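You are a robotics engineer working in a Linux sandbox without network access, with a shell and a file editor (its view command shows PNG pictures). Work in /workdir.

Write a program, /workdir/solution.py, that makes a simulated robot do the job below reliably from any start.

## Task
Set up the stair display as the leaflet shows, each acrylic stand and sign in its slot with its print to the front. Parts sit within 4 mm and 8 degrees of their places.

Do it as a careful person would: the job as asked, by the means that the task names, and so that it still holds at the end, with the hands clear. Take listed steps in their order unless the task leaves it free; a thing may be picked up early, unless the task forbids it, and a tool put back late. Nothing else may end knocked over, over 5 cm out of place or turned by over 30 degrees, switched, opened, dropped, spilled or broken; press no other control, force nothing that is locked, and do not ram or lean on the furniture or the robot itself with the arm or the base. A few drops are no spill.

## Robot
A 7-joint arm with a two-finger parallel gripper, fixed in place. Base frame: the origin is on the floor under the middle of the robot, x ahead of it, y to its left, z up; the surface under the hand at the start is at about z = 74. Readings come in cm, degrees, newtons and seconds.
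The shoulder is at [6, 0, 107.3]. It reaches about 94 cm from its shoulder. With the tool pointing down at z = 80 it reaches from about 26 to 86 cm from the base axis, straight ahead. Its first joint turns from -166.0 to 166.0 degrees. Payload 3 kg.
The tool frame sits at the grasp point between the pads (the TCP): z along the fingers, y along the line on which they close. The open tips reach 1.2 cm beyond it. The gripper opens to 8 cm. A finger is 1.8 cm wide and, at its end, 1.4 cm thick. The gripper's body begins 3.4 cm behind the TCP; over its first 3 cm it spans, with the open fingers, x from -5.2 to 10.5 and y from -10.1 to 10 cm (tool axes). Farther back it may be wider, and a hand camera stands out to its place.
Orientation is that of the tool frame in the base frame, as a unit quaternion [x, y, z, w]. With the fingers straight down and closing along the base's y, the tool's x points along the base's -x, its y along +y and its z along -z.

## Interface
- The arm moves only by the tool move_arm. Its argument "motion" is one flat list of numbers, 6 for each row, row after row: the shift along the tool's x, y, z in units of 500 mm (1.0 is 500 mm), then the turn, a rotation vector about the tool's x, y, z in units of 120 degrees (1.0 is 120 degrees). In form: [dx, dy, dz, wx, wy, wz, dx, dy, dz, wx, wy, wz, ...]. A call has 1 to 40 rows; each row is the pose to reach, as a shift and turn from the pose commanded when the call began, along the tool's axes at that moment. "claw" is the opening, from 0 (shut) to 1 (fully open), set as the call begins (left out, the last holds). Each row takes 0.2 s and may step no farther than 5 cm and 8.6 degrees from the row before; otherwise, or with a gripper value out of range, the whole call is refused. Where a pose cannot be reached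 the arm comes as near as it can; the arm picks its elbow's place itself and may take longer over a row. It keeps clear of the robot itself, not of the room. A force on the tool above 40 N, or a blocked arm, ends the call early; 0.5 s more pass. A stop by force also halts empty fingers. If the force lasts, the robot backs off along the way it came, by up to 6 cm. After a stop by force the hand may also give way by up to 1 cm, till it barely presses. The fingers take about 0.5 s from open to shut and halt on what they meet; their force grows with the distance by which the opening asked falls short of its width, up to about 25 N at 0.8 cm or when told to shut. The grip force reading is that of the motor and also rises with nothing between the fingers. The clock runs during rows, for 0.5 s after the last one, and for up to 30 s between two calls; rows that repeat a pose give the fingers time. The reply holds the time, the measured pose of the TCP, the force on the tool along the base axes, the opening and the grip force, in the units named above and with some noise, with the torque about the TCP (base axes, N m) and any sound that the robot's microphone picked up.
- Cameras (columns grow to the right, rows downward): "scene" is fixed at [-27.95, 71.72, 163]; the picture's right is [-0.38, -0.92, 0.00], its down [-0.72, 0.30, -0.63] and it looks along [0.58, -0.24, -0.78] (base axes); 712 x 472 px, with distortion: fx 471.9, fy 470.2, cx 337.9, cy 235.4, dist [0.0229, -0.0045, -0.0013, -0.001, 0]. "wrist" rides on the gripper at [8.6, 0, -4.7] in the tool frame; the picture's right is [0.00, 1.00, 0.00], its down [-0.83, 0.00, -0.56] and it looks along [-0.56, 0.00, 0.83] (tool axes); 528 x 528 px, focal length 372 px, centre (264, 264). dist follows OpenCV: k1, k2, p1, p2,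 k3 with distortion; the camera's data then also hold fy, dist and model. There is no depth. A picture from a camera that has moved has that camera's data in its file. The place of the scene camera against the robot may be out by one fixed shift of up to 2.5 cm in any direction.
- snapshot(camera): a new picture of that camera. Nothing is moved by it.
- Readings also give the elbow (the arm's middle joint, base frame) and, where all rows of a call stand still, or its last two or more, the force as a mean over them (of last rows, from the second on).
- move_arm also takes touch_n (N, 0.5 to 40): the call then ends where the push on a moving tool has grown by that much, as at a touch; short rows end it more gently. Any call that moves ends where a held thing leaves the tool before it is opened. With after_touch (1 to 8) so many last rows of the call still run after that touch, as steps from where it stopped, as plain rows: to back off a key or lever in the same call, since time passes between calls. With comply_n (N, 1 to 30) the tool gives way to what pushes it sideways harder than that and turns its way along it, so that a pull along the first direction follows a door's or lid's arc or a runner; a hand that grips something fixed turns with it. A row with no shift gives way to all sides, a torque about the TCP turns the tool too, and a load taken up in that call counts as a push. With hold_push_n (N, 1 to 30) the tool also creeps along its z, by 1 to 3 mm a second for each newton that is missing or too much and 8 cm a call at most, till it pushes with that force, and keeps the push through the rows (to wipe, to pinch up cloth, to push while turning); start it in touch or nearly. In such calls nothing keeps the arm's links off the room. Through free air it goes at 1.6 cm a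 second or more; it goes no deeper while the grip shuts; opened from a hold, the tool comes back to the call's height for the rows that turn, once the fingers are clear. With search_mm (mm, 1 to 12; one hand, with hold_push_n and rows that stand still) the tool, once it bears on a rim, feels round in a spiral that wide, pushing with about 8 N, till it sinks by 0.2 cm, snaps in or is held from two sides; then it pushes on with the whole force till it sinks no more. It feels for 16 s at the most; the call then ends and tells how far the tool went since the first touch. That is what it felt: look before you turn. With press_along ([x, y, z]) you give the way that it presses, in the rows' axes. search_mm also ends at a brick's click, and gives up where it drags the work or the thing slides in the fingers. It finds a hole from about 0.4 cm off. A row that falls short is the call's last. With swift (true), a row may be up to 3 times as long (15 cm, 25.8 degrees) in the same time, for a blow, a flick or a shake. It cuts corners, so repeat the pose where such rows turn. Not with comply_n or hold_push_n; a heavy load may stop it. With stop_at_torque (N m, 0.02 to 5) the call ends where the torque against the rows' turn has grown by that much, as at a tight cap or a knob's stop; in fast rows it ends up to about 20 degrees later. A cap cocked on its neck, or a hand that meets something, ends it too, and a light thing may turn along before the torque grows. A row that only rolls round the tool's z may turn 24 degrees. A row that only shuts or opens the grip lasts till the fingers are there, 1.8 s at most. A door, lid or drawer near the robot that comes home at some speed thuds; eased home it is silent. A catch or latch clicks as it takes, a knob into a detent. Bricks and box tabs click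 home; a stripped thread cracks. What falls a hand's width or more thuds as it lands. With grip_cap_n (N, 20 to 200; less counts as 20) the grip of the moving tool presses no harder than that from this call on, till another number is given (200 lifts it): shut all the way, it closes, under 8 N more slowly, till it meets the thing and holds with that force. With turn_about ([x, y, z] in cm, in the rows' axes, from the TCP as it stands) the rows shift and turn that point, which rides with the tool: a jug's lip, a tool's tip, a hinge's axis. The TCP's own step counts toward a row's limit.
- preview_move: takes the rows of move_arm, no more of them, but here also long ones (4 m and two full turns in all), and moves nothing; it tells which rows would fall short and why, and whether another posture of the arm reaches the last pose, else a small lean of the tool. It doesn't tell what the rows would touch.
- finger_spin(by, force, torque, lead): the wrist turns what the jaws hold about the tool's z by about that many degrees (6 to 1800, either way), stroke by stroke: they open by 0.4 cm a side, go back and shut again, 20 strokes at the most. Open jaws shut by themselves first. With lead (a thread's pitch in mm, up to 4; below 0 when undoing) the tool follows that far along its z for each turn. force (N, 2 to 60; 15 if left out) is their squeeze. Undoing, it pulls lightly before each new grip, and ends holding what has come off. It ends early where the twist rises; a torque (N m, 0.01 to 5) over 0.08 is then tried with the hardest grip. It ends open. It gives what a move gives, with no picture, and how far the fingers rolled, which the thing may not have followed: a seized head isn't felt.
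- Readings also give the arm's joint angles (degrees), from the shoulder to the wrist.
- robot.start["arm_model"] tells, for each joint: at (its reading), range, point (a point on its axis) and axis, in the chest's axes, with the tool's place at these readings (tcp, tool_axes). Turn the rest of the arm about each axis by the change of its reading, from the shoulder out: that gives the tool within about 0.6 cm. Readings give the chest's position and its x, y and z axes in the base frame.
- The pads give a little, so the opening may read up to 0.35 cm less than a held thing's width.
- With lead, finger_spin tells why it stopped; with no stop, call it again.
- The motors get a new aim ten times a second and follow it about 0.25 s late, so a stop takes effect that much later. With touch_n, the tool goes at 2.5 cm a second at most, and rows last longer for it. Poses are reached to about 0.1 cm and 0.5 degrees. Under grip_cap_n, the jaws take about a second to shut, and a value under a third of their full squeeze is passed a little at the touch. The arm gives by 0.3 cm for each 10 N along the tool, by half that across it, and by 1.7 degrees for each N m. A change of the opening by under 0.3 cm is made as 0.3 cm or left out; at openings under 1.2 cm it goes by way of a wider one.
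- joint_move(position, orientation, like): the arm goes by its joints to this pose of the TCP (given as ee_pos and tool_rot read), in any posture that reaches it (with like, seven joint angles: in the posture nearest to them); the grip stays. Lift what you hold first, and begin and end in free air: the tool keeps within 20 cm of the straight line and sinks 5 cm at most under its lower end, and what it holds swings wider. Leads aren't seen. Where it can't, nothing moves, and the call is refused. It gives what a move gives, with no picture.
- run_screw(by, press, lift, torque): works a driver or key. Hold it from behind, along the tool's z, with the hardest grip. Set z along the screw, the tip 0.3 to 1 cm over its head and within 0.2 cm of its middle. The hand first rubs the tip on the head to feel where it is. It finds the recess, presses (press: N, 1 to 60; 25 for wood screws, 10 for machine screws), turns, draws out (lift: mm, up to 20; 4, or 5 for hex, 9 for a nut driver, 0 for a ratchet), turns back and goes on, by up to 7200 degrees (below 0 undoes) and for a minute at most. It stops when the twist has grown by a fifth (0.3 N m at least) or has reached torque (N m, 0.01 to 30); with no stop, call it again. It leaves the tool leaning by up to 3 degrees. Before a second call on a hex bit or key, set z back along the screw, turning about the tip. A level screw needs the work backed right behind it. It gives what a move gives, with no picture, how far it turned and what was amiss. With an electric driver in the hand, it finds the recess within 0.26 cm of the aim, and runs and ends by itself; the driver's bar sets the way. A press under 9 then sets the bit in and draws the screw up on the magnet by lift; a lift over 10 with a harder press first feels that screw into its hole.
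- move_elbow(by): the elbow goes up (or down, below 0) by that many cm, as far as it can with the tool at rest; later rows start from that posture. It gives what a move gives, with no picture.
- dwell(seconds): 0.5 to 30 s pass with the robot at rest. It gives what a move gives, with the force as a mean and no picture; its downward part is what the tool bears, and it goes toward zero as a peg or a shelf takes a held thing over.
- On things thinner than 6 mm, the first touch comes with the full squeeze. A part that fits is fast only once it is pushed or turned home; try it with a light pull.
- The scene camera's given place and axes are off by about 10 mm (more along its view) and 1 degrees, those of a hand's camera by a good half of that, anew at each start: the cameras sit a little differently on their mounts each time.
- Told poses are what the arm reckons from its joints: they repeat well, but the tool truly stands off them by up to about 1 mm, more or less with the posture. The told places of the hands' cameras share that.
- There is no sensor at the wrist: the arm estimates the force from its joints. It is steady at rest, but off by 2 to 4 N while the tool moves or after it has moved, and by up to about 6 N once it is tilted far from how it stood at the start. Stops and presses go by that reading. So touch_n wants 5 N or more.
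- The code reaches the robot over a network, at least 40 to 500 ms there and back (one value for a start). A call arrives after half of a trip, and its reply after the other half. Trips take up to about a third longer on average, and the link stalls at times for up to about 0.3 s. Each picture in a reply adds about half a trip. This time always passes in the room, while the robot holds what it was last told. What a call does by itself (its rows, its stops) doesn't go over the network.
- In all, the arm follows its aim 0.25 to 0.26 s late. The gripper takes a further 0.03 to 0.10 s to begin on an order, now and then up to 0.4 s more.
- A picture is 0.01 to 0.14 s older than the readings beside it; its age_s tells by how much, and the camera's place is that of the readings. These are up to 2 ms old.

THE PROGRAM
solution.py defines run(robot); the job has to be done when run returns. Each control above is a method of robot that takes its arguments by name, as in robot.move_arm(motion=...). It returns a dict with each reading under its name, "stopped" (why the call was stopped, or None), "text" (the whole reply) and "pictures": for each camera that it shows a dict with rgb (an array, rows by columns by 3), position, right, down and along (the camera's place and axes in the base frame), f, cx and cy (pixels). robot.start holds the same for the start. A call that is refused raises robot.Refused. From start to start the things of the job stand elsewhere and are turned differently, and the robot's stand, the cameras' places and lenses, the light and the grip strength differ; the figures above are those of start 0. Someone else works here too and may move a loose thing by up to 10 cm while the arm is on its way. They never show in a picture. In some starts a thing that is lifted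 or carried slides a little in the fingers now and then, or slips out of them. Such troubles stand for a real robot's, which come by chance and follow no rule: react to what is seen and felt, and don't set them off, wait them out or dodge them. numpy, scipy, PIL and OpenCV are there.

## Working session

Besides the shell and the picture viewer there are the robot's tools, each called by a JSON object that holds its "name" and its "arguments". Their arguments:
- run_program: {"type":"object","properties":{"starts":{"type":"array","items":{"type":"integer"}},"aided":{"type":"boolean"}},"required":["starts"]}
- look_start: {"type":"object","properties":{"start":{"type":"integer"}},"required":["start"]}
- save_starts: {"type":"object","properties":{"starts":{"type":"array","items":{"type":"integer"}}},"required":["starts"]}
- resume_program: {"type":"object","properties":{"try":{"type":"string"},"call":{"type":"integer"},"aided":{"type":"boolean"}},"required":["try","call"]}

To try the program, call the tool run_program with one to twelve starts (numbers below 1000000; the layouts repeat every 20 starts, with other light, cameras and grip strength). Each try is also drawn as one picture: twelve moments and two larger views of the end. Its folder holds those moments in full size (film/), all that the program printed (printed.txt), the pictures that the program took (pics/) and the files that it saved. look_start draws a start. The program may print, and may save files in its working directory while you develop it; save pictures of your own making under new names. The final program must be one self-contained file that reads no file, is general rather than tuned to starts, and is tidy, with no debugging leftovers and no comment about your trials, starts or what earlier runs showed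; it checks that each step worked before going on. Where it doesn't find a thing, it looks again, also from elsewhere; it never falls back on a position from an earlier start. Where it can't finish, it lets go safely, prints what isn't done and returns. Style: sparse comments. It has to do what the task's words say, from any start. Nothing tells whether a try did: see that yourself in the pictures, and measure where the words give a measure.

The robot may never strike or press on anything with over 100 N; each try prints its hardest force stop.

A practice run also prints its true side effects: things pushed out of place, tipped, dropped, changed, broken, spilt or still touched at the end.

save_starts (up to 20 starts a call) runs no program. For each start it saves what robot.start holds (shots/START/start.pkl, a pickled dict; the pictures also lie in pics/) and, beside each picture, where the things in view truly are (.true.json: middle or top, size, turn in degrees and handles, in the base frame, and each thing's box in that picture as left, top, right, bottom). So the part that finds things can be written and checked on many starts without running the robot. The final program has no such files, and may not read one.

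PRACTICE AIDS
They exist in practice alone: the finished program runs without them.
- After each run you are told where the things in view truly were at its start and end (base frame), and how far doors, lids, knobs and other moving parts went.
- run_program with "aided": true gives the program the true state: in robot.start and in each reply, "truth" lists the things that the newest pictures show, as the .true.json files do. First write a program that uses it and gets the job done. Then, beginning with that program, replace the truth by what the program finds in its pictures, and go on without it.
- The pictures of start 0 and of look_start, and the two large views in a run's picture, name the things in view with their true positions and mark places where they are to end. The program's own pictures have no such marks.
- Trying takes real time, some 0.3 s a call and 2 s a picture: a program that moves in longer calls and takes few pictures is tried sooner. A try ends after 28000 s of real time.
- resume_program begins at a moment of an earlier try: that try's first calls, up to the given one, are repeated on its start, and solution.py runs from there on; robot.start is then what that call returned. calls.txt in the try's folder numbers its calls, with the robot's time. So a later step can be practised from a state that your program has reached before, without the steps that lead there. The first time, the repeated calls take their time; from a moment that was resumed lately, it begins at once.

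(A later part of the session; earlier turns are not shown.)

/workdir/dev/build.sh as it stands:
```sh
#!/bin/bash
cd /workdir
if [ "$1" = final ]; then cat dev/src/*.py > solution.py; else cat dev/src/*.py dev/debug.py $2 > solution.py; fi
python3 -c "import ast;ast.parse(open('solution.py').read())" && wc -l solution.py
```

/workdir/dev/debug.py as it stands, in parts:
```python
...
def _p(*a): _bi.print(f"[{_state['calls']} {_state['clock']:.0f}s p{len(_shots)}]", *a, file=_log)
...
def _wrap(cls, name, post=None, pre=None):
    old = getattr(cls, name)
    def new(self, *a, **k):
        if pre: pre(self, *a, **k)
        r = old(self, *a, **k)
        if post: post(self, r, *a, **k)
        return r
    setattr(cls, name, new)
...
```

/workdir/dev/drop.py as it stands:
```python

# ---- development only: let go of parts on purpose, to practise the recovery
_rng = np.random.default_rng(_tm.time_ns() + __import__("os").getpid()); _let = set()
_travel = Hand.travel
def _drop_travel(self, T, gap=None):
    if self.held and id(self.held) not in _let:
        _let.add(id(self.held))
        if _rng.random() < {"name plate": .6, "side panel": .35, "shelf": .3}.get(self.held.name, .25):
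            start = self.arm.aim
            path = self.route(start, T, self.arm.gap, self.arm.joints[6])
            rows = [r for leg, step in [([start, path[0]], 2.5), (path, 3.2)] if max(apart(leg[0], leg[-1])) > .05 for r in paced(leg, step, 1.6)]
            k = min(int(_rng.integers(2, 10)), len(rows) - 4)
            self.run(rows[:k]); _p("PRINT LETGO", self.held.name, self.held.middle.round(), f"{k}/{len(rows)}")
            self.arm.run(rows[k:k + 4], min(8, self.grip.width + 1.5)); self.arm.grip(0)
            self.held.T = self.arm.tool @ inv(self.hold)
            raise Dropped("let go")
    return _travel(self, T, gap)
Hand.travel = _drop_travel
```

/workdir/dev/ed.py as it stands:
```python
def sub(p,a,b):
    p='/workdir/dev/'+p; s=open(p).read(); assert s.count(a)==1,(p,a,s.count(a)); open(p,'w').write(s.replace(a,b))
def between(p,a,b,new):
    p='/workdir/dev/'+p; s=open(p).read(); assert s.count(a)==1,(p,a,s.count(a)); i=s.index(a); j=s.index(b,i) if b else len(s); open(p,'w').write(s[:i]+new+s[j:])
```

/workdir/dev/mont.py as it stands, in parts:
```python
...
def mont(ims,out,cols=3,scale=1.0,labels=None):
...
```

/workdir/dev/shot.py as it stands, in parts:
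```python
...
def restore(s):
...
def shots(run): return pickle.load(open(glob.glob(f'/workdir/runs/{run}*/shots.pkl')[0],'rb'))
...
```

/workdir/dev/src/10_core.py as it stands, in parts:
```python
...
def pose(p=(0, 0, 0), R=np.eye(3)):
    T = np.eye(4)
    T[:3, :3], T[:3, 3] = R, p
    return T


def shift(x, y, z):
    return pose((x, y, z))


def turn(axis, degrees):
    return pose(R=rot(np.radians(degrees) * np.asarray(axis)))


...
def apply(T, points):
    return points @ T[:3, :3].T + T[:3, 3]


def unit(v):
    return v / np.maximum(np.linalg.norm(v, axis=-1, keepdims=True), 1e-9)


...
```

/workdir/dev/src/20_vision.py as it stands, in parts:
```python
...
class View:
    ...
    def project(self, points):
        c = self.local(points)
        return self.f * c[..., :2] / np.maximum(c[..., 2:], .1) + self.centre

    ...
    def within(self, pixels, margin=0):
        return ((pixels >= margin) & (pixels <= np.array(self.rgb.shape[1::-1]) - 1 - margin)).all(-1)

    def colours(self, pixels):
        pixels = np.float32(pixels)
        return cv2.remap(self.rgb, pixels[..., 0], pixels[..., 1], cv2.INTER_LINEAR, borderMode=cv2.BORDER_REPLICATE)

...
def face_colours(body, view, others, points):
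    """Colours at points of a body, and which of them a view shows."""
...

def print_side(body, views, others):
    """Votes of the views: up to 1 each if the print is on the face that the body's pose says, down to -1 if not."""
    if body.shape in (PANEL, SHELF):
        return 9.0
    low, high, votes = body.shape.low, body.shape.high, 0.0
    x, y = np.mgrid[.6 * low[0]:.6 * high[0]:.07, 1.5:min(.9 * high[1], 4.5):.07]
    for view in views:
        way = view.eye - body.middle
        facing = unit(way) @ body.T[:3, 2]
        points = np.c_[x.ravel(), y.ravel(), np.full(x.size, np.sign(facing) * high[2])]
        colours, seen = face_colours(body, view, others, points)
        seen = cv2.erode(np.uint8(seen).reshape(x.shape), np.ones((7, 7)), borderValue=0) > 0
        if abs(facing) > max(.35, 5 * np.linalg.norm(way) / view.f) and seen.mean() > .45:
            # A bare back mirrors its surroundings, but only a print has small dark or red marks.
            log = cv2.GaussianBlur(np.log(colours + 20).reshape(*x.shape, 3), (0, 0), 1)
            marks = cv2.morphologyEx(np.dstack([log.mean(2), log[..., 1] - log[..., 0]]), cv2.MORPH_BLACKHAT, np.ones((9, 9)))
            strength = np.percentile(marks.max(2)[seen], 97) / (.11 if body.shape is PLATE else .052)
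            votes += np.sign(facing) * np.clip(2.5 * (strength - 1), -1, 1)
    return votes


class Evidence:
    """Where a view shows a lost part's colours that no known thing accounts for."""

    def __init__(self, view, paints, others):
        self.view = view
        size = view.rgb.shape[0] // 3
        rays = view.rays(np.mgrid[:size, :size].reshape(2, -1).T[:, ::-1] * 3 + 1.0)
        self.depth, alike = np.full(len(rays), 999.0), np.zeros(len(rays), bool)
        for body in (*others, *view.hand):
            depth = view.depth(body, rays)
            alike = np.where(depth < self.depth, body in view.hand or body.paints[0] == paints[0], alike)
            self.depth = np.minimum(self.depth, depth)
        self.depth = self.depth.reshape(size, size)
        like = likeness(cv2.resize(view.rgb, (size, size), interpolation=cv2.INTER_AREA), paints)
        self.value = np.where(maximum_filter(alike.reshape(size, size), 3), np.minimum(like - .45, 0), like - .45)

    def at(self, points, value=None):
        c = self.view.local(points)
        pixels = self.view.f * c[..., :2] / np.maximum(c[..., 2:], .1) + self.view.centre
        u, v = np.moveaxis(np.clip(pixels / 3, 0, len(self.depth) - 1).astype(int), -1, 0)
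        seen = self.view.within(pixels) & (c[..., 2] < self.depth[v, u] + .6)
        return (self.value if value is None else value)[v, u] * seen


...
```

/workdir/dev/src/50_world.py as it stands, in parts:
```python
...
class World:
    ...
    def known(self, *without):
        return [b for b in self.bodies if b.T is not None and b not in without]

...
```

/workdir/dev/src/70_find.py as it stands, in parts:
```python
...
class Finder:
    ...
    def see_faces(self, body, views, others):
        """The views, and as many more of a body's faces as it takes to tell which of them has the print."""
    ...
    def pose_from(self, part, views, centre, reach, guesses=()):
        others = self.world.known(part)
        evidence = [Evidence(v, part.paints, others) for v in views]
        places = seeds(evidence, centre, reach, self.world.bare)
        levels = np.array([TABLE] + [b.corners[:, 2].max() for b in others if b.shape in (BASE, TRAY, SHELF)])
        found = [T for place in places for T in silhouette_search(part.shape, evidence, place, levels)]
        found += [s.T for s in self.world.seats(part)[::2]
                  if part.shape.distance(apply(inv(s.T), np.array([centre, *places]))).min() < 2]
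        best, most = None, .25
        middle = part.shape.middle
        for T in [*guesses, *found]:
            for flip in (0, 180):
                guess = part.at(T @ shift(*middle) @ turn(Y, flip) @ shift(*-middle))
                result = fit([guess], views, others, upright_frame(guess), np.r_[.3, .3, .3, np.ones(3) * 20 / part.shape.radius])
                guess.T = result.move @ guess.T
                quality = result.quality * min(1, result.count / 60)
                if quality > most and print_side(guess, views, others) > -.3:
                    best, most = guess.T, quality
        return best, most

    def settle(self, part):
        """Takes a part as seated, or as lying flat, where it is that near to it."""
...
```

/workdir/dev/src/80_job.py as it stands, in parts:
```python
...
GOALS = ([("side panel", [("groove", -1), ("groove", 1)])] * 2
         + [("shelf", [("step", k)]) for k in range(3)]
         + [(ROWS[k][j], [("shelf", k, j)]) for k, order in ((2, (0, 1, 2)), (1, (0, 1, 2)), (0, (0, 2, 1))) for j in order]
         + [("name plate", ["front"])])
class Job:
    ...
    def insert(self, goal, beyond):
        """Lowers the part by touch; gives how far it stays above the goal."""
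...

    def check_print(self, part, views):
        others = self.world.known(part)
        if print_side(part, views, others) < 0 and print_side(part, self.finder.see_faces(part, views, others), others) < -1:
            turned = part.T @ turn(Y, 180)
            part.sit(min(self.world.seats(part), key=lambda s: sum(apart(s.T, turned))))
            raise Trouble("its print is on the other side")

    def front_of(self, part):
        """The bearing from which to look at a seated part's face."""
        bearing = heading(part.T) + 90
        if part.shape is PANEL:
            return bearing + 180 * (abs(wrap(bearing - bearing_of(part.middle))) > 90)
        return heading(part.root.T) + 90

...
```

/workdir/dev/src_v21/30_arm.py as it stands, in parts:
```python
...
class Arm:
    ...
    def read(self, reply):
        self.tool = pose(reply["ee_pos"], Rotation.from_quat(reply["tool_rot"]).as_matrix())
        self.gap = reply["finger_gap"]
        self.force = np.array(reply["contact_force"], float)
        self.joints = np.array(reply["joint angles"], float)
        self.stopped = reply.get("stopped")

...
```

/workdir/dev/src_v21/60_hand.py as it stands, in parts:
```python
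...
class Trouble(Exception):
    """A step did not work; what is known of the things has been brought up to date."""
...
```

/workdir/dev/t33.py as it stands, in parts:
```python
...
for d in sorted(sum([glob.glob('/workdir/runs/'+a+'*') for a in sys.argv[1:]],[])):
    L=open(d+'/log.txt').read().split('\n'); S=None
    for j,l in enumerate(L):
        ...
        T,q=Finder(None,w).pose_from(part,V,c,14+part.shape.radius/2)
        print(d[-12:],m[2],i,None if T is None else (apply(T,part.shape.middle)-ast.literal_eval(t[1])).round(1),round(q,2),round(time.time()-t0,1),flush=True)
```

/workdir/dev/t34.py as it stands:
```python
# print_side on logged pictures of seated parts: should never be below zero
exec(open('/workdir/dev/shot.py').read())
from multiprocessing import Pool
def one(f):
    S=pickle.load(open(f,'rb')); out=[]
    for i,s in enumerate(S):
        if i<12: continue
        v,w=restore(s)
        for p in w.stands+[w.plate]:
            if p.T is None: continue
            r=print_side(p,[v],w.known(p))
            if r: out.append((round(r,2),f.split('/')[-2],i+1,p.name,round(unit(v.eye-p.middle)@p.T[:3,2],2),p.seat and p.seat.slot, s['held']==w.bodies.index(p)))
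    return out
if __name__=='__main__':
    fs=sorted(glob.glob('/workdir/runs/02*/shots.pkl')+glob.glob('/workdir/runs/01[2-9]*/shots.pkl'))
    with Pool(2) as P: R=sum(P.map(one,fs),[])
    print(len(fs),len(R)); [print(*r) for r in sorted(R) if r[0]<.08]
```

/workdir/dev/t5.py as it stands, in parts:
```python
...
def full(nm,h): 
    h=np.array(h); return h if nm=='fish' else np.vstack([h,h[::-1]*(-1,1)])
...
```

```bash
cd /workdir; cat > /tmp/e.py <<'EOF'
exec(open('/workdir/dev/shot.py').read())
ims=[]
for run in ('026_start700','026_start701','026_start704','026_start709'):
    S=shots(run); best=[]
    for i,s in enumerate(S[12:],13):
        v,w=restore(s); p=w.plate; way=v.eye-p.middle
        if v.within(v.project(p.corners)).all(): best.append((way@p.T[:3,2]/(way@way),i))
    v,w=restore(S[max(best)[1]-1]); y,x=np.mgrid[4.2:-.2:-.02,-5.2:5.2:.02]
    ims.append(np.uint8(np.clip(v.colours(v.project(apply(w.plate.T,np.dstack([x,y,x*0+.25])))),0,255)))
a=cv2.imread(sorted(glob.glob('/workdir/runs/028_start733/pics/*wrist.png'))[-1])[240:510,210:330,::-1]
ims.append(cv2.resize(np.rot90(a),ims[0].shape[1::-1])); ims.append(ims[0]*0)
mont(ims,'/workdir/v/ev.png',2,1,list(range(6)))
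EOF
python3 /tmp/e.py
```

```text
(no output)
```

View /workdir/v/ev.png

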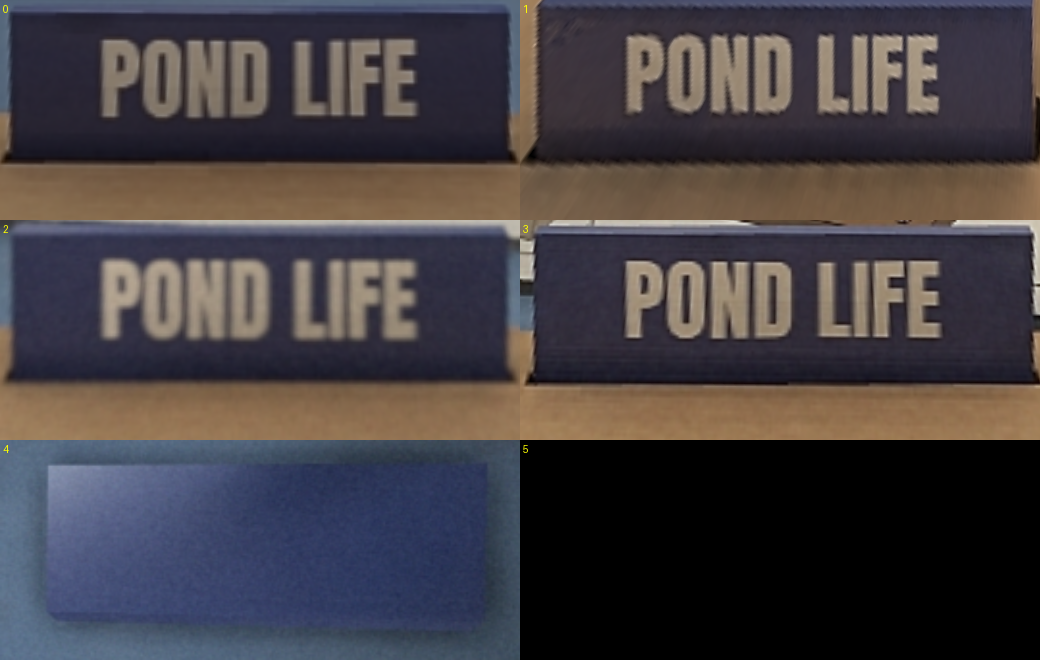

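```bash
cd /workdir; python3 - <<'EOF'
import sys; sys.path.insert(0,'/workdir/dev')
from ed import *
between('src/20_vision.py','def print_side','class Evidence','''def print_side(body, views, others):
    """Votes of the views: up to 1 each if the print is where the body's pose has it, down to -1 if not."""
    if body.shape in (PANEL, SHELF):
        return 9.0
    low, high, votes = body.shape.low, body.shape.high, 0.0
    x, y = np.mgrid[.6 * low[0]:.6 * high[0]:.07, .4 if body.shape is PLATE else 1.5:min(.9 * high[1], 4.5):.07]
    for view in views:
        way = view.eye - body.middle
        facing = unit(way) @ body.T[:3, 2]
        if abs(facing) < max(.35, 5 * np.linalg.norm(way) / view.f):
            continue
        points = np.c_[x.ravel(), y.ravel(), np.full(x.size, np.sign(facing) * high[2])]
        colours, seen = face_colours(body, view, others, points)
        seen = cv2.erode(np.uint8(seen).reshape(x.shape), np.ones((7, 7)), borderValue=0) > 0
        # A bare back mirrors its surroundings, but only a print has small dark or red marks.
        log = cv2.GaussianBlur(np.log(colours + 20).reshape(*x.shape, 3), (0, 0), 1)
        log = np.dstack([log.mean(2), log[..., 1] - log[..., 0]])
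        marks = cv2.morphologyEx(log, cv2.MORPH_BLACKHAT, np.ones((9, 9))).max(2)
        if body.shape is PLATE:
            # The height of its lettering also tells which way up the plate is.
            written, off = ((marks > .12) & seen).mean(0) > .08, abs(y[0] - 2.65) + 9 * (facing < 0)
            rows = np.select([off < .6, off > 1], [2 * written - 1, -1 * written])
            votes += np.clip(rows[seen.mean(0) > .5].sum() / 6, -1, 1)
        elif seen.mean() > .45:
            votes += np.sign(facing) * np.clip((np.percentile(marks[seen], 97) - .052) / .02, -1, 1)
    return votes


def lookalikes(body):
    """The body in its pose and in those that give much the same outline."""
    turns = [turn(Y, 0), turn(Y, 180)] + [turn(X, 180), turn(Z, 180)] * (body.shape is PLATE)
    return [body.at(body.T @ pose(body.shape.middle) @ R @ pose(-body.shape.middle)) for R in turns]


''')
sub('src/70_find.py','''        middle = part.shape.middle
        for T in [*guesses, *found]:
            for flip in (0, 180):
                guess = part.at(T @ shift(*middle) @ turn(Y, flip) @ shift(*-middle))
''','''        for T in [*guesses, *found]:
            for guess in lookalikes(part.at(T)):
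''')
between('src/80_job.py','    def check_print','    def front_of','''    def check_print(self, part, views):
        others = self.world.known(part)
        if print_side(part, views, others) < 1.2 * part.fallen:
            views = self.finder.see_faces(part, views, others)
            votes = print_side(part, views, others)
            part.fallen = votes < 1.2
            if votes < -1:
                part.T = max(lookalikes(part), key=lambda b: print_side(b, views, others)).T
                part.seat = part.host = None
                self.finder.settle(part)
                raise Trouble("it is the wrong way round")

''')
EOF
sed -i 's/r\[0\]<.08/r[0]<.3/' dev/t34.py; python3 dev/t34.py; sed -i "s/    L=open(d+'\/log.txt')/    if not __import__('os').path.exists(d+'\/shots.pkl'): continue\n    L=open(d+'\/log.txt')/; s/round(q,2),round(time/round(q,2),T is not None and (round(heading(T)),re.search(r\"'yaw': (.*?),\",f)[1],round(print_side(part.at(T),V,w.known()),1)),round(time/" dev/t33.py; python3 dev/t33.py 026 027 > /tmp/a.txt & python3 dev/t33.py 018 019 > /tmp/b.txt; wait; cat /tmp/a.txt /tmp/b.txt
```

```text
52 3255
-1.0 024_start81 31 frog -0.71 ('shelf', 0, 0) False
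-1.0 027_start730 69 cat -0.5 ('tray', 2) False
-1.0 027_start730 70 cat -0.79 None True
-1.0 027_start730 72 cat -0.51 ('shelf', 1, 0) False
-1.0 027_start730 83 cat 0.54 ('shelf', 1, 0) False
-1.0 027_start730 93 cat 1.0 ('shelf', 1, 0) False
-1.0 027_start730 96 cat 0.83 ('shelf', 1, 0) False
-1.0 027_start730 105 cat 0.79 ('shelf', 1, 0) False
-1.0 027_start730 114 cat 0.65 ('shelf', 1, 0) False
-0.76 012_start8 78 price -0.53 ('shelf', 0, 1) False
-0.67 013_start43 29 name plate 0.56 tray False
-0.67 017_start588 32 name plate 0.56 tray False
-0.67 018_start71 49 name plate 0.44 tray False
-0.67 018_start77 30 name plate 0.56 tray False
-0.67 026_start712 36 name plate 0.57 tray False
-0.5 017_start619 62 name plate 0.77 tray False
-0.5 018_start71 77 name plate 0.78 tray False
-0.5 026_start703 64 name plate 0.91 tray False
-0.5 027_start735 37 name plate 0.55 tray False
-0.5 027_start735 44 name plate 0.55 tray False
-0.33 018_start67 37 name plate 0.56 tray False
-0.33 024_start81 25 name plate 0.52 tray False
-0.33 026_start703 59 name plate 0.72 tray False
-0.33 026_start706 67 name plate 0.77 tray False
-0.28 024_start81 48 cat -0.51 None False
-0.17 012_start0 86 name plate 0.55 front False
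-0.17 017_start588 59 name plate 0.78 tray False
-0.17 018_start73 31 name plate 0.57 tray False
-0.17 018_start76 68 name plate 0.52 tray False
0.17 017_start588 63 name plate 0.77 tray False
0.21 024_start81 22 cat -0.5 None False
026_start701 shelf 19 [-0.  0. -0.] 0.95 (-47, '-47.0', 9.0) 6.4
026_start703 bear 49 [-0.1  0.1 -0. ] 0.88 (-34, '-34.0', np.float64(3.0)) 5.0
026_start706 shelf 19 [ 0. -0. -0.] 0.93 (79, '-101.0', 9.0) 5.9
026_start706 price 67 [ 0. -0. -0.] 0.75 (-70, '-70.0', np.float64(1.0)) 4.9
026_start712 shelf 23 [0. 0. 0.] 0.94 (-82, '-82.0', 9.0) 6.2
027_start730 side panel 11 [ 0.6 -0.1 -0.6] 0.47 (-87, '-86.0', 9.0) 5.5
027_start730 shelf 39 [-0.   0.1  0. ] 0.89 (-91, '-91.0', 9.0) 6.5
027_start730 cat 63 [-0.  0.  0.] 0.65 (-94, '-94.0', np.float64(1.0)) 2.7
027_start730 frog 81 [-0.1  0.  -0. ] 0.87 (-51, '-51.0', np.float64(3.0)) 2.2
027_start730 bird 94 [-0.1  0.1 -0. ] 0.77 (-115, '-115.0', np.float64(3.0)) 2.1
027_start734 name plate 68 [0.  0.1 0. ] 0.59 (-147, '-147.0', np.float64(1.0)) 2.5
027_start735 shelf 28 [ 0.  -0.1 -0. ] 0.97 (94, '-86.0', 9.0) 3.5
027_start735 fish 44 [-0.  -0.1  0. ] 0.9 (-121, '-122.0', np.float64(3.0)) 2.7
/018_start71 shelf 27 [ 0.  0. -0.] 0.94 (154, '-26.0', 9.0) 6.4
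/018_start71 cat 47 [ 0.1 -0.  -0. ] 0.86 (-48, '-48.0', np.float64(3.0)) 3.5
/018_start76 shelf 27 [ 0.  -0.1  0.1] 0.96 (95, '-85.0', 9.0) 5.5
/019_start80 side panel 11 [-0.  -0.1  0.2] 0.93 (-125, '-125.0', 9.0) 5.5
/019_start80 side panel 27 [-0.1 -0.1  0.2] 0.91 (-45, '-44.0', 9.0) 4.6
/019_start85 side panel 15 [ 0.1 -0.   0. ] 0.92 (-15, '-15.0', 9.0) 4.9
/019_start85 name plate 78 [ 0. -0. -0.] 0.64 (-7, '-7.0', np.float64(1.0)) 9.6
```

```bash
cd /workdir; python3 dev/shot.py 026_start703 a1 64,59 .7 2;  python3 dev/shot.py 026_start712 a2 36 .7 1; python3 dev/shot.py 024_start81 a3 31 .7 1; python3 -c "
import cv2,numpy as np
cv2.imwrite('v/a.png',np.hstack([cv2.imread('v/a%d.png'%i) for i in (1,2,3)]))"
```

```text
(no output)
```

View /workdir/v/a.png

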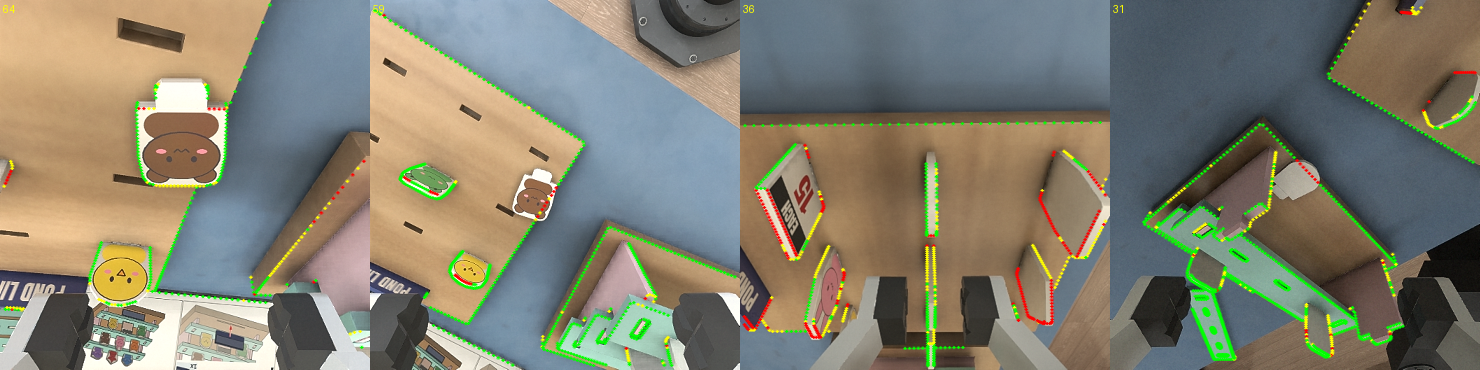

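```bash
cd /workdir; python3 - <<'EOF'
import sys; sys.path.insert(0,'/workdir/dev')
from ed import *
sub('src/80_job.py','views = self.finder.see_faces(part, views, others)','views = self.finder.see_faces(part, [], others)')
s=open('/workdir/dev/drop.py').read().replace('{"name plate": .6,','{"name plate": 1,').replace('_rng.integers(2, 10)','_rng.integers(5, 12)')
open('/workdir/dev/drop_plate.py','w').write(s+"GOALS[:] = GOALS[-1:]\n")
open('/workdir/dev/debug.py','a').write('''_wrap(Finder, "see_faces", lambda s, r, b, v, o: _p("  faces", b.name, len(v), [round(float(print_side(b, [u], o)), 1) for u in r]))
''')
EOF
dev/build.sh dev dev/drop_plate.py
```

```text
2130 solution.py
```

{"name": "run_program", "arguments": {"starts": [740,743,745,748,751,756], "aided": true}}

```text
start 740: the program ran to its end; ended at 154 s after 72 calls; force stops 0; side effects: none; picture: runs/030_start740/film.png
truly, at the start (base frame, cm): display base middle [46.6, 53.7, 75.1], turned 36.0 degrees; stepped side panel middle [35.7, 77.5, 80.6], turned -34.0 degrees; stepped side panel middle [39.1, 82.4, 80.6], turned -34.0 degrees; slotted shelf middle [7.8, 62.7, 74.5], turned -44.0 degrees; slotted shelf middle [15.3, 64.1, 74.5], turned -45.0 degrees; slotted shelf middle [22.1, 72.1, 74.5], turned -32.0 degrees; frog acrylic stand middle [58.6, 21.8, 77.9], turned -46.0 degrees; price sign middle [69.5, 21.2, 77.7], turned -46.0 degrees; bird acrylic stand middle [58.5, 32.8, 77.7], turned -46.0 degrees; cat acrylic stand middle [58.7, 10.8, 78.0], turned -46.0 degrees; rabbit acrylic stand middle [64.0, 27.0, 78.3], turned -46.0 degrees; bear acrylic stand middle [47.6, 22.4, 77.9], turned -46.0 degrees; cloud acrylic stand middle [64.1, 16.0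, 77.7], turned -46.0 degrees; star acrylic stand middle [53.2, 16.6, 78.0], turned -46.0 degrees; fish acrylic stand middle [53.1, 27.5, 77.7], turned -46.0 degrees; name plate middle [69.3, 32.0, 77.0], turned -46.0 degrees
truly, at the end (base frame, cm): display base middle [46.6, 53.7, 75.1], turned 36.0 degrees; stepped side panel middle [35.7, 77.5, 80.6], turned -34.0 degrees; stepped side panel middle [39.1, 82.4, 80.6], turned -34.0 degrees; slotted shelf middle [7.8, 62.7, 74.5], turned -44.0 degrees; slotted shelf middle [15.3, 64.1, 74.5], turned -45.0 degrees; slotted shelf middle [22.1, 72.1, 74.5], turned -32.0 degrees; frog acrylic stand middle [58.6, 21.8, 77.9], turned -46.0 degrees; price sign middle [69.5, 21.2, 77.7], turned -46.0 degrees; bird acrylic stand middle [58.5, 32.8, 77.7], turned -46.0 degrees; cat acrylic stand middle [58.7, 10.8, 78.0], turned -46.0 degrees; rabbit acrylic stand middle [64.0, 27.0, 78.3], turned -46.0 degrees; bear acrylic stand middle [47.6, 22.4, 77.9], turned -46.0 degrees; cloud acrylic stand middle [64.1, 16.0, 77.7], turned -46.0 degrees; star acrylic stand middle [53.2, 16.6, 78.0], turned -46.0 degrees; fish acrylic stand middle [53.1, 27.5, 77.7], turned -46.0 degrees; name plate middle [51.7, 46.9, 76.8], turned 36.0 degrees
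name plate: let go
The display is set up.

start 743: the program ran to its end; ended at 523 s after 227 calls; force stops 0; side effects: none; picture: runs/030_start743/film.png
truly, at the start (base frame, cm): display base middle [48.6, 52.9, 75.1], turned 142.0 degrees; stepped side panel middle [33.4, 83.2, 80.6], turned -63.0 degrees; stepped side panel middle [38.7, 86.0, 80.6], turned -63.0 degrees; slotted shelf middle [9.1, 65.0, 74.5], turned -49.0 degrees; slotted shelf middle [20.0, 67.0, 74.5], turned -51.0 degrees; slotted shelf middle [21.4, 76.5, 74.5], turned -43.0 degrees; frog acrylic stand middle [69.4, 26.0, 77.9], turned -47.0 degrees; price sign middle [80.3, 25.3, 77.7], turned -47.0 degrees; bird acrylic stand middle [69.3, 36.9, 77.7], turned -47.0 degrees; cat acrylic stand middle [69.4, 15.0, 78.0], turned -47.0 degrees; rabbit acrylic stand middle [74.8, 31.1, 78.3], turned -47.0 degrees; bear acrylic stand middle [58.4, 26.6, 77.9], turned -47.0 degrees; cloud acrylic stand middle [74.9, 20.2, 77.7], turned -47.0 degrees; star acrylic stand middle [63.9, 20.8, 78.0], turned -47.0 degrees; fish acrylic stand middle [63.9, 31.7, 77.7], turned -47.0 degrees; name plate middle [80.1, 36.1, 77.0], turned -47.0 degrees
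truly, at the end (base frame, cm): display base middle [48.6, 52.9, 75.1], turned 142.0 degrees; stepped side panel middle [33.4, 83.2, 80.6], turned -63.0 degrees; stepped side panel middle [38.7, 86.0, 80.6], turned -63.0 degrees; slotted shelf middle [9.1, 65.0, 74.5], turned -49.0 degrees; slotted shelf middle [20.0, 67.0, 74.5], turned -51.0 degrees; slotted shelf middle [21.4, 76.5, 74.5], turned -43.0 degrees; frog acrylic stand middle [69.4, 26.0, 77.9], turned -47.0 degrees; price sign middle [80.3, 25.3, 77.7], turned -47.0 degrees; bird acrylic stand middle [69.3, 36.9, 77.7], turned -47.0 degrees; cat acrylic stand middle [69.4, 15.0, 78.0], turned -47.0 degrees; rabbit acrylic stand middle [74.8, 31.1, 78.3], turned -47.0 degrees; bear acrylic stand middle [58.4, 26.6, 77.9], turned -47.0 degrees; cloud acrylic stand middle [74.9, 20.2, 77.7], turned -47.0 degrees; star acrylic stand middle [63.9, 20.8, 78.0], turned -47.0 degrees; fish acrylic stand middle [63.9, 31.7, 77.7], turned -47.0 degrees; name plate middle [53.9, 59.6, 76.8], turned 142.0 degrees
name plate: let go
name plate: the grip missed
name plate: it has been moved
name plate: the name plate slipped out of the fingers
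name plate: no way to grip it
The display is set up.

start 745: the program ran to its end; ended at 511 s after 255 calls; force stops 0; side effects: none; picture: runs/030_start745/film.png
truly, at the start (base frame, cm): display base middle [36.1, 46.1, 75.1], turned 35.0 degrees; stepped side panel middle [25.3, 71.3, 80.6], turned -30.0 degrees; stepped side panel middle [28.3, 76.5, 80.6], turned -30.0 degrees; slotted shelf middle [2.4, 57.6, 74.5], turned -40.0 degrees; slotted shelf middle [10.2, 60.0, 74.5], turned -45.0 degrees; slotted shelf middle [17.3, 65.4, 74.5], turned -51.0 degrees; frog acrylic stand middle [59.0, 20.0, 77.9], turned -58.0 degrees; price sign middle [69.6, 17.2, 77.7], turned -58.0 degrees; bird acrylic stand middle [61.1, 30.8, 77.7], turned -58.0 degrees; cat acrylic stand middle [56.9, 9.2, 78.0], turned -58.0 degrees; rabbit acrylic stand middle [65.4, 24.0, 78.3], turned -58.0 degrees; bear acrylic stand middle [48.4, 22.8, 77.9], turned -58.0 degrees; cloud acrylic stand middle [63.2, 13.2, 77.7], turned -58.0 degrees; star acrylic stand middle [52.7, 16.0, 78.0], turned -58.0 degrees; fish acrylic stand middle [54.8, 26.7, 77.7], turned -58.0 degrees; name plate middle [71.6, 27.8, 77.0], turned -58.0 degrees
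truly, at the end (base frame, cm): display base middle [36.1, 46.1, 75.1], turned 35.0 degrees; stepped side panel middle [25.3, 71.3, 80.6], turned -30.0 degrees; stepped side panel middle [28.3, 76.5, 80.6], turned -30.0 degrees; slotted shelf middle [2.4, 57.6, 74.5], turned -40.0 degrees; slotted shelf middle [10.2, 60.0, 74.5], turned -45.0 degrees; slotted shelf middle [17.3, 65.4, 74.5], turned -51.0 degrees; frog acrylic stand middle [59.0, 20.0, 77.9], turned -58.0 degrees; price sign middle [69.6, 17.2, 77.7], turned -58.0 degrees; bird acrylic stand middle [61.1, 30.7, 77.7], turned -58.0 degrees; cat acrylic stand middle [56.9, 9.2, 78.0], turned -58.0 degrees; rabbit acrylic stand middle [65.4, 24.0, 78.3], turned -58.0 degrees; bear acrylic stand middle [48.4, 22.8, 77.9], turned -58.0 degrees; cloud acrylic stand middle [63.2, 13.2, 77.7], turned -58.0 degrees; star acrylic stand middle [52.7, 16.0, 78.0], turned -58.0 degrees; fish acrylic stand middle [54.8, 26.7, 77.7], turned -58.0 degrees; name plate middle [40.9, 39.1, 76.8], turned 35.0 degrees
name plate: let go
name plate: no way to grip it
name plate: it does not go in
The display is set up.

start 748: the program ran to its end; ended at 364 s after 146 calls; force stops 0; side effects: none; picture: runs/030_start748/film.png
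truly, at the start (base frame, cm): display base middle [38.2, 42.2, 75.1], turned -121.0 degrees; stepped side panel middle [28.4, 70.1, 80.6], turned -41.0 degrees; stepped side panel middle [32.4, 74.6, 80.6], turned -41.0 degrees; slotted shelf middle [1.9, 57.5, 74.5], turned -44.0 degrees; slotted shelf middle [7.8, 62.3, 74.5], turned -46.0 degrees; slotted shelf middle [18.5, 63.2, 74.5], turned -37.0 degrees; frog acrylic stand middle [62.6, 20.6, 77.9], turned -72.0 degrees; price sign middle [72.2, 15.3, 77.7], turned -72.0 degrees; bird acrylic stand middle [67.4, 30.5, 77.7], turned -72.0 degrees; cat acrylic stand middle [57.9, 10.8, 78.0], turned -72.0 degrees; rabbit acrylic stand middle [69.8, 22.9, 78.3], turned -72.0 degrees; bear acrylic stand middle [53.0, 26.0, 77.9], turned -72.0 degrees; cloud acrylic stand middle [65.0, 13.0, 77.7], turned -72.0 degrees; star acrylic stand middle [55.5, 18.4, 78.0], turned -72.0 degrees; fish acrylic stand middle [60.2, 28.2, 77.7], turned -72.0 degrees; name plate middle [76.7, 25.1, 77.0], turned -72.0 degrees
truly, at the end (base frame, cm): display base middle [38.2, 42.2, 75.1], turned -121.0 degrees; stepped side panel middle [28.4, 70.1, 80.6], turned -41.0 degrees; stepped side panel middle [32.4, 74.6, 80.6], turned -41.0 degrees; slotted shelf middle [1.9, 57.5, 74.5], turned -44.0 degrees; slotted shelf middle [7.8, 62.3, 74.5], turned -46.0 degrees; slotted shelf middle [18.5, 63.2, 74.5], turned -37.0 degrees; frog acrylic stand middle [62.6, 20.6, 77.9], turned -72.0 degrees; price sign middle [72.2, 15.3, 77.7], turned -72.0 degrees; bird acrylic stand middle [67.4, 30.5, 77.7], turned -72.0 degrees; cat acrylic stand middle [57.9, 10.8, 78.0], turned -72.0 degrees; rabbit acrylic stand middle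 [69.8, 22.9, 78.3], turned -72.0 degrees; bear acrylic stand middle [53.0, 26.0, 77.9], turned -72.0 degrees; cloud acrylic stand middle [65.0, 13.0, 77.7], turned -72.0 degrees; star acrylic stand middle [55.5, 18.4, 78.0], turned -72.0 degrees; fish acrylic stand middle [60.2, 28.2, 77.7], turned -72.0 degrees; name plate middle [30.9, 46.6, 76.8], turned -121.0 degrees
name plate: let go
the name plate is not to be seen
name plate: the name plate is not to be seen
name plate: the name plate is not to be seen
The display is set up.

start 751: the program ran to its end; ended at 190 s after 83 calls; force stops 0; side effects: none; picture: runs/030_start751/film.png
truly, at the start (base frame, cm): display base middle [41.1, 47.4, 75.1], turned 46.0 degrees; stepped side panel middle [41.5, 72.2, 80.6], turned -47.0 degrees; stepped side panel middle [45.8, 76.3, 80.6], turned -47.0 degrees; slotted shelf middle [10.7, 54.4, 74.5], turned -46.0 degrees; slotted shelf middle [17.6, 59.8, 74.5], turned -48.0 degrees; slotted shelf middle [27.7, 70.3, 74.5], turned -36.0 degrees; frog acrylic stand middle [65.9, 27.5, 77.9], turned -42.0 degrees; price sign middle [76.9, 27.8, 77.7], turned -42.0 degrees; bird acrylic stand middle [65.0, 38.5, 77.7], turned -42.0 degrees; cat acrylic stand middle [66.8, 16.6, 78.0], turned -42.0 degrees; rabbit acrylic stand middle [70.9, 33.1, 78.3], turned -42.0 degrees; bear acrylic stand middle [54.9, 27.3, 77.9], turned -42.0 degrees; cloud acrylic stand middle [71.8, 22.2, 77.7], turned -42.0 degrees; star acrylic stand middle [60.9, 22.0, 78.0], turned -42.0 degrees; fish acrylic stand middle [60.0, 32.9, 77.7], turned -42.0 degrees; name plate middle [75.8, 38.5, 77.0], turned -42.0 degrees
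truly, at the end (base frame, cm): display base middle [41.1, 47.4, 75.1], turned 46.0 degrees; stepped side panel middle [41.5, 72.2, 80.6], turned -47.0 degrees; stepped side panel middle [45.8, 76.3, 80.6], turned -47.0 degrees; slotted shelf middle [10.7, 54.4, 74.5], turned -46.0 degrees; slotted shelf middle [17.6, 59.8, 74.5], turned -48.0 degrees; slotted shelf middle [27.7, 70.3, 74.5], turned -36.0 degrees; frog acrylic stand middle [65.9, 27.5, 77.9], turned -42.0 degrees; price sign middle [76.9, 27.8, 77.7], turned -42.0 degrees; bird acrylic stand middle [65.0, 38.5, 77.7], turned -42.0 degrees; cat acrylic stand middle [66.8, 16.6, 78.0], turned -42.0 degrees; rabbit acrylic stand middle [70.9, 33.1, 78.3], turned -42.0 degrees; bear acrylic stand middle [54.9, 27.3, 77.9], turned -42.0 degrees; cloud acrylic stand middle [71.8, 22.2, 77.7], turned -42.0 degrees; star acrylic stand middle [60.9, 22.0, 78.0], turned -42.0 degrees; fish acrylic stand middle [60.0, 32.9, 77.7], turned -42.0 degrees; name plate middle [47.2, 41.5, 76.8], turned 46.0 degrees
name plate: let go
The display is set up.

start 756: the program ran to its end; ended at 229 s after 79 calls; force stops 0; side effects: none; picture: runs/030_start756/film.png
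truly, at the start (base frame, cm): display base middle [62.5, 17.6, 75.1], turned 175.0 degrees; stepped side panel middle [75.7, 51.2, 80.6], turned -120.0 degrees; stepped side panel middle [80.9, 48.2, 80.6], turned -120.0 degrees; slotted shelf middle [45.4, 67.0, 74.5], turned -99.0 degrees; slotted shelf middle [43.3, 30.0, 74.5], turned 85.0 degrees; slotted shelf middle [60.6, 57.5, 74.5], turned -85.0 degrees; frog acrylic stand middle [56.6, -10.5, 77.9], turned -100.0 degrees; price sign middle [62.5, -19.7, 77.7], turned -100.0 degrees; bird acrylic stand middle [65.4, -4.0, 77.7], turned -100.0 degrees; cat acrylic stand middle [47.8, -17.0, 78.0], turned -100.0 degrees; rabbit acrylic stand middle [64.0, -11.8, 78.3], turned -100.0 degrees; bear acrylic stand middle [50.6, -1.3, 77.9], turned -100.0 degrees; cloud acrylic stand middle [55.2, -18.3, 77.7], turned -100.0 degrees; star acrylic stand middle [49.2, -9.1, 78.0], turned -100.0 degrees; fish acrylic stand middle [58.0, -2.7, 77.7], turned -100.0 degrees; name plate middle [71.1, -13.1, 77.0], turned -100.0 degrees
truly, at the end (base frame, cm): display base middle [62.5, 17.6, 75.1], turned 175.0 degrees; stepped side panel middle [75.7, 51.2, 80.6], turned -120.0 degrees; stepped side panel middle [80.9, 48.2, 80.6], turned -120.0 degrees; slotted shelf middle [45.4, 67.0, 74.5], turned -99.0 degrees; slotted shelf middle [43.3, 30.0, 74.5], turned 85.0 degrees; slotted shelf middle [60.6, 57.5, 74.5], turned -85.0 degrees; frog acrylic stand middle [56.6, -10.5, 77.9], turned -100.0 degrees; price sign middle [62.5, -19.7, 77.7], turned -100.0 degrees; bird acrylic stand middle [65.4, -4.0, 77.7], turned -100.0 degrees; cat acrylic stand middle [47.8, -17.0, 78.0], turned -100.0 degrees;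 rabbit acrylic stand middle [64.0, -11.8, 78.3], turned -100.0 degrees; bear acrylic stand middle [50.6, -1.3, 77.9], turned -100.0 degrees; cloud acrylic stand middle [55.2, -18.3, 77.7], turned -100.0 degrees; star acrylic stand middle [49.2, -9.1, 78.0], turned -100.0 degrees; fish acrylic stand middle [58.0, -2.7, 77.7], turned -100.0 degrees; name plate middle [71.0, 2.9, 75.2], turned -156.0 degrees
name plate: let go
name plate: no way to grip it
name plate: no way to grip it
name plate: no way to grip it
name plate: no way to grip it
Not in place: name plate
```

```bash
cd /workdir; cat > dev/short.sh <<'EOF'
#!/bin/bash
grep -E "found|STEP|PRINT|insert|faces|DRAG|LAY |PRESS|fault${2:+|$2}" /workdir/runs/$1*/log.txt | sed "s/  */ /g; s/.name.: '[a-z ]*', //; s/.size.: [^]]*], //; s/, 'foot_top.*//; s/\[ /[/g; s/ of - off.*//; s/^\[[0-9]* [0-9]*s //; s/name plate/plate/g; s/'//g" | cut -c1-170
EOF
chmod +x dev/short.sh; for s in 743 745 756; do echo == $s; dev/short.sh 030_start$s | grep -v faces; done; echo == 748;  dev/short.sh 030_start748 "pose_from|SEARCH"
```

```text
== 743
p10] STEP plate c4.6 w0.5 tcp[-0.6 4.1 0. ] tilt16/15 -> front True rel0.0/0 up0 
p13] PRINT LETGO plate [73. 44. 82.] 10/29
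p13] PRINT plate: let go
p20] found plate [69.54 47.6 74.25] [94.4 -153.3 -0. ] None [{centre: [69.5, 47.6, 74.2], yaw: -117.0, tilt: 90
p20] STEP plate c31.8 w4.0 tcp[-3.7 2. -1.3] tilt35/35 -> None False rel0.0/0 up0 
p21] PRINT plate: the grip missed
p21] STEP plate c33.3 w4.0 tcp[-3.7 2. -1.3] tilt35/35 -> None False rel0.0/0 up0 
p30] found plate [65.18 44.02 74.25] [94.5 -153.2 -0. ] None [{centre: [65.2, 44.0, 74.2], yaw: -117.0, tilt: 90
p30] PRINT plate: it has been moved
p30] STEP plate c31.3 w4.0 tcp[0. 2. -1.2] tilt15/15 -> None False rel0.0/0 up0 
p39] found plate [65.17 44.03 74.25] [94.5 -153.2 -0. ] None [{centre: [65.2, 44.0, 74.2], yaw: -117.0, tilt: 90
p40] LAY [81. -1. 74.25] [-127.3 127.3 0. ]
p40] PRINT plate: the plate slipped out of the fingers
p47] found plate [79.13 4.82 74.25] [123.5 -130.9 -0. ] None [{centre: [79.1, 4.8, 74.2], yaw: -93.0, tilt: 90
p47] STEP plate c29.4 w4.0 tcp[0. 2. -1.] tilt0/0 -> None False rel0.0/0 up0 
p48] LAY [77.59 0.41 74.25] [166.3 68.9 -0. ]
p57] found plate [79.08 -0.99 74.28] [-67.5 165.5 -5.1] None [{centre: [79.1, -1.0, 74.2], yaw: 44.0, tilt: 90
p57] LAY done
p57] PRINT plate: no way to grip it
p64] found plate [79.06 -0.97 74.25] [166.7 68. 0. ] None [{centre: [79.1, -1.0, 74.2], yaw: 44.0, tilt: 90
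p64] STEP plate c22.9 w4.0 tcp[-4.1 2. -1.3] tilt48/42 -> tray False rel0.0/0 up0 
p67] insert True left -0.05
p72] STEP plate c7.5 w0.5 tcp[-4.2 3.6 0. ] tilt55/35 -> front True rel0.8/0 up0 
p74] insert False left 0.35
p75] insert True left 0.03
p82] PRINT The display is set up.
== 745
p10] STEP plate c1.1 w0.5 tcp[0.2 3.8 0. ] tilt7/7 -> front True rel0.0/0 up0 
p13] PRINT LETGO plate [66. 31. 84.] 5/17
p13] PRINT plate: let go
p20] found plate [65.13 29.86 76.25] [161.6 -79.3 -0. ] None [{centre: [65.2, 29.8, 76.3], yaw: -52.0, tilt: 90
p20] STEP plate c28.8 w4.0 tcp[-0. 2. -1.2] tilt15/15 -> None False rel0.0/0 up2 
p21] LAY [71. 1. 74.25] [-127.3 127.3 0. ]
p30] found plate [68.9 1.05 74.24] [-125.7 -125.6 3.5] None [{centre: [68.9, 1.0, 74.2], yaw: -90.0, tilt: 90
p30] LAY done
p30] PRINT plate: no way to grip it
p37] found plate [68.94 1.07 74.25] [127.1 -127.4 -0. ] None [{centre: [68.9, 1.0, 74.2], yaw: -90.0, tilt: 90
p37] STEP plate c19.7 w4.0 tcp[4.1 2. -1.3] tilt48/42 -> front False rel0.0/0 up0 
p39] insert False left 1.45
p40] insert False left 1.42
p41] insert False left 1.41
p42] insert False left 1.42
p43] insert False left 1.41
p44] insert False left 1.42
p44] PRINT plate: it does not go in
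p44] LAY [86.41 3.59 74.25] [-68.9 166.3 0. ]
p53] found plate [84.94 5.07 74.25] [69.2 -166.2 -0. ] None [{centre: [84.9, 5.0, 74.2], yaw: -135.0, tilt: 90
p53] LAY done
p61] found plate [84.94 5.07 74.25] [69.2 -166.2 -0. ] None [{centre: [84.9, 5.0, 74.2], yaw: -135.0, tilt: 90
p61] STEP plate c19.7 w4.0 tcp[0.3 2. -1.3] tilt48/42 -> front False rel0.0/0 up0 
p64] insert False left 1.43
p65] insert False left 1.38
p66] insert False left 1.4
p67] insert True left -0.02
p72] STEP plate c5.1 w0.5 tcp[4.6 3.6 0. ] tilt45/45 -> front True rel0.0/0 up0 
p74] insert True left -0.04
p77] PRINT The display is set up.
== 756
p10] STEP plate c1.0 w0.5 tcp[0. 3.8 0. ] tilt0/0 -> front True rel0.0/0 up0 
p11] PRINT LETGO plate [71. 2. 84.] 8/17
p11] PRINT plate: let go
p16] found plate [71.01 2.85 75.23] [7.7 -41.2 -150.6] None [{centre: [71.0, 2.9, 75.2], yaw: -156.0, tilt: 60
p16] PRINT plate: no way to grip it
p21] found plate [71.01 2.84 75.23] [7.5 -40.7 -150.7] None [{centre: [71.0, 2.9, 75.2], yaw: -156.0, tilt: 60
p21] DRAG plate False
p21] PRINT plate: no way to grip it
p26] found plate [71.01 2.84 75.22] [7.7 -41. -150.6] None [{centre: [71.0, 2.9, 75.2], yaw: -156.0, tilt: 60
p26] DRAG plate False
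p26] PRINT plate: no way to grip it
p31] found plate [71.02 2.81 75.25] [7.2 -39.6 -150.7] None [{centre: [71.0, 2.9, 75.2], yaw: -156.0, tilt: 60
p31] DRAG plate False
p31] PRINT plate: no way to grip it
p33] PRINT Not in place: plate
== 748
p10] STEP plate c1.1 w0.5 tcp[-0.2 3.8 0. ] tilt7/7 -> front True rel0.0/0 up0 
p13] PRINT LETGO plate [74. 28. 84.] 5/21
p13] PRINT plate: let go
p13] SEARCH plate [64.5 36.1 84.5]
p16] pose_from plate False 0.25
p19] pose_from plate False 0.25
p22] pose_from plate False 0.25
p22] PRINT the plate is not to be seen
p22] SEARCH plate [64.5 36.1 84.5]
p25] pose_from plate False 0.25
p28] pose_from plate False 0.25
p31] pose_from plate False 0.25
p31] PRINT plate: the plate is not to be seen
p31] SEARCH plate [38.1 42.2 75.1]
p34] pose_from plate False 0.25
p37] pose_from plate False 0.25
p40] pose_from plate False 0.25
p40] PRINT plate: the plate is not to be seen
p40] SEARCH plate [65.5 21.5 75.1]
p43] pose_from plate False 0.25
p46] pose_from plate [73.62 28.41 78.09] [75.5 -59. -58.9] 0.61
p49] faces plate 2 [0.0, 1.0, 1.0]
p49] pose_from plate [73.66 28.4 78.11] [75.6 -59.3 -58.8] 0.65
p49] found plate [73.66 28.4 78.11] [75.6 -59.3 -58.8] None [{centre: [73.6, 28.4, 78.0], yaw: -76.0, tilt: 0
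p49] STEP plate c0.5 w0.5 tcp[-0.2 3.5 0. ] tilt7/7 -> front True rel0.0/0 up0 
p51] insert True left 0.04
p56] faces plate 0 [-0.7, 1.0, -0.7, 1.0]
p62] faces plate 0 [-1.0, 1.0, -0.8, 1.0]
p62] PRINT The display is set up.
```

```bash
cd /workdir; python3 dev/shot.py 030_start748 rawa1 14,15,16,53 .75 4;  python3 dev/shot.py 030_start756 rawa2 12,13,15,16 .75 4; python3 -c "
import cv2,numpy as np
cv2.imwrite('v/a.png',np.vstack([cv2.imread('v/rawa%d.png'%i) for i in (1,2)]))"
```

```text
(no output)
```

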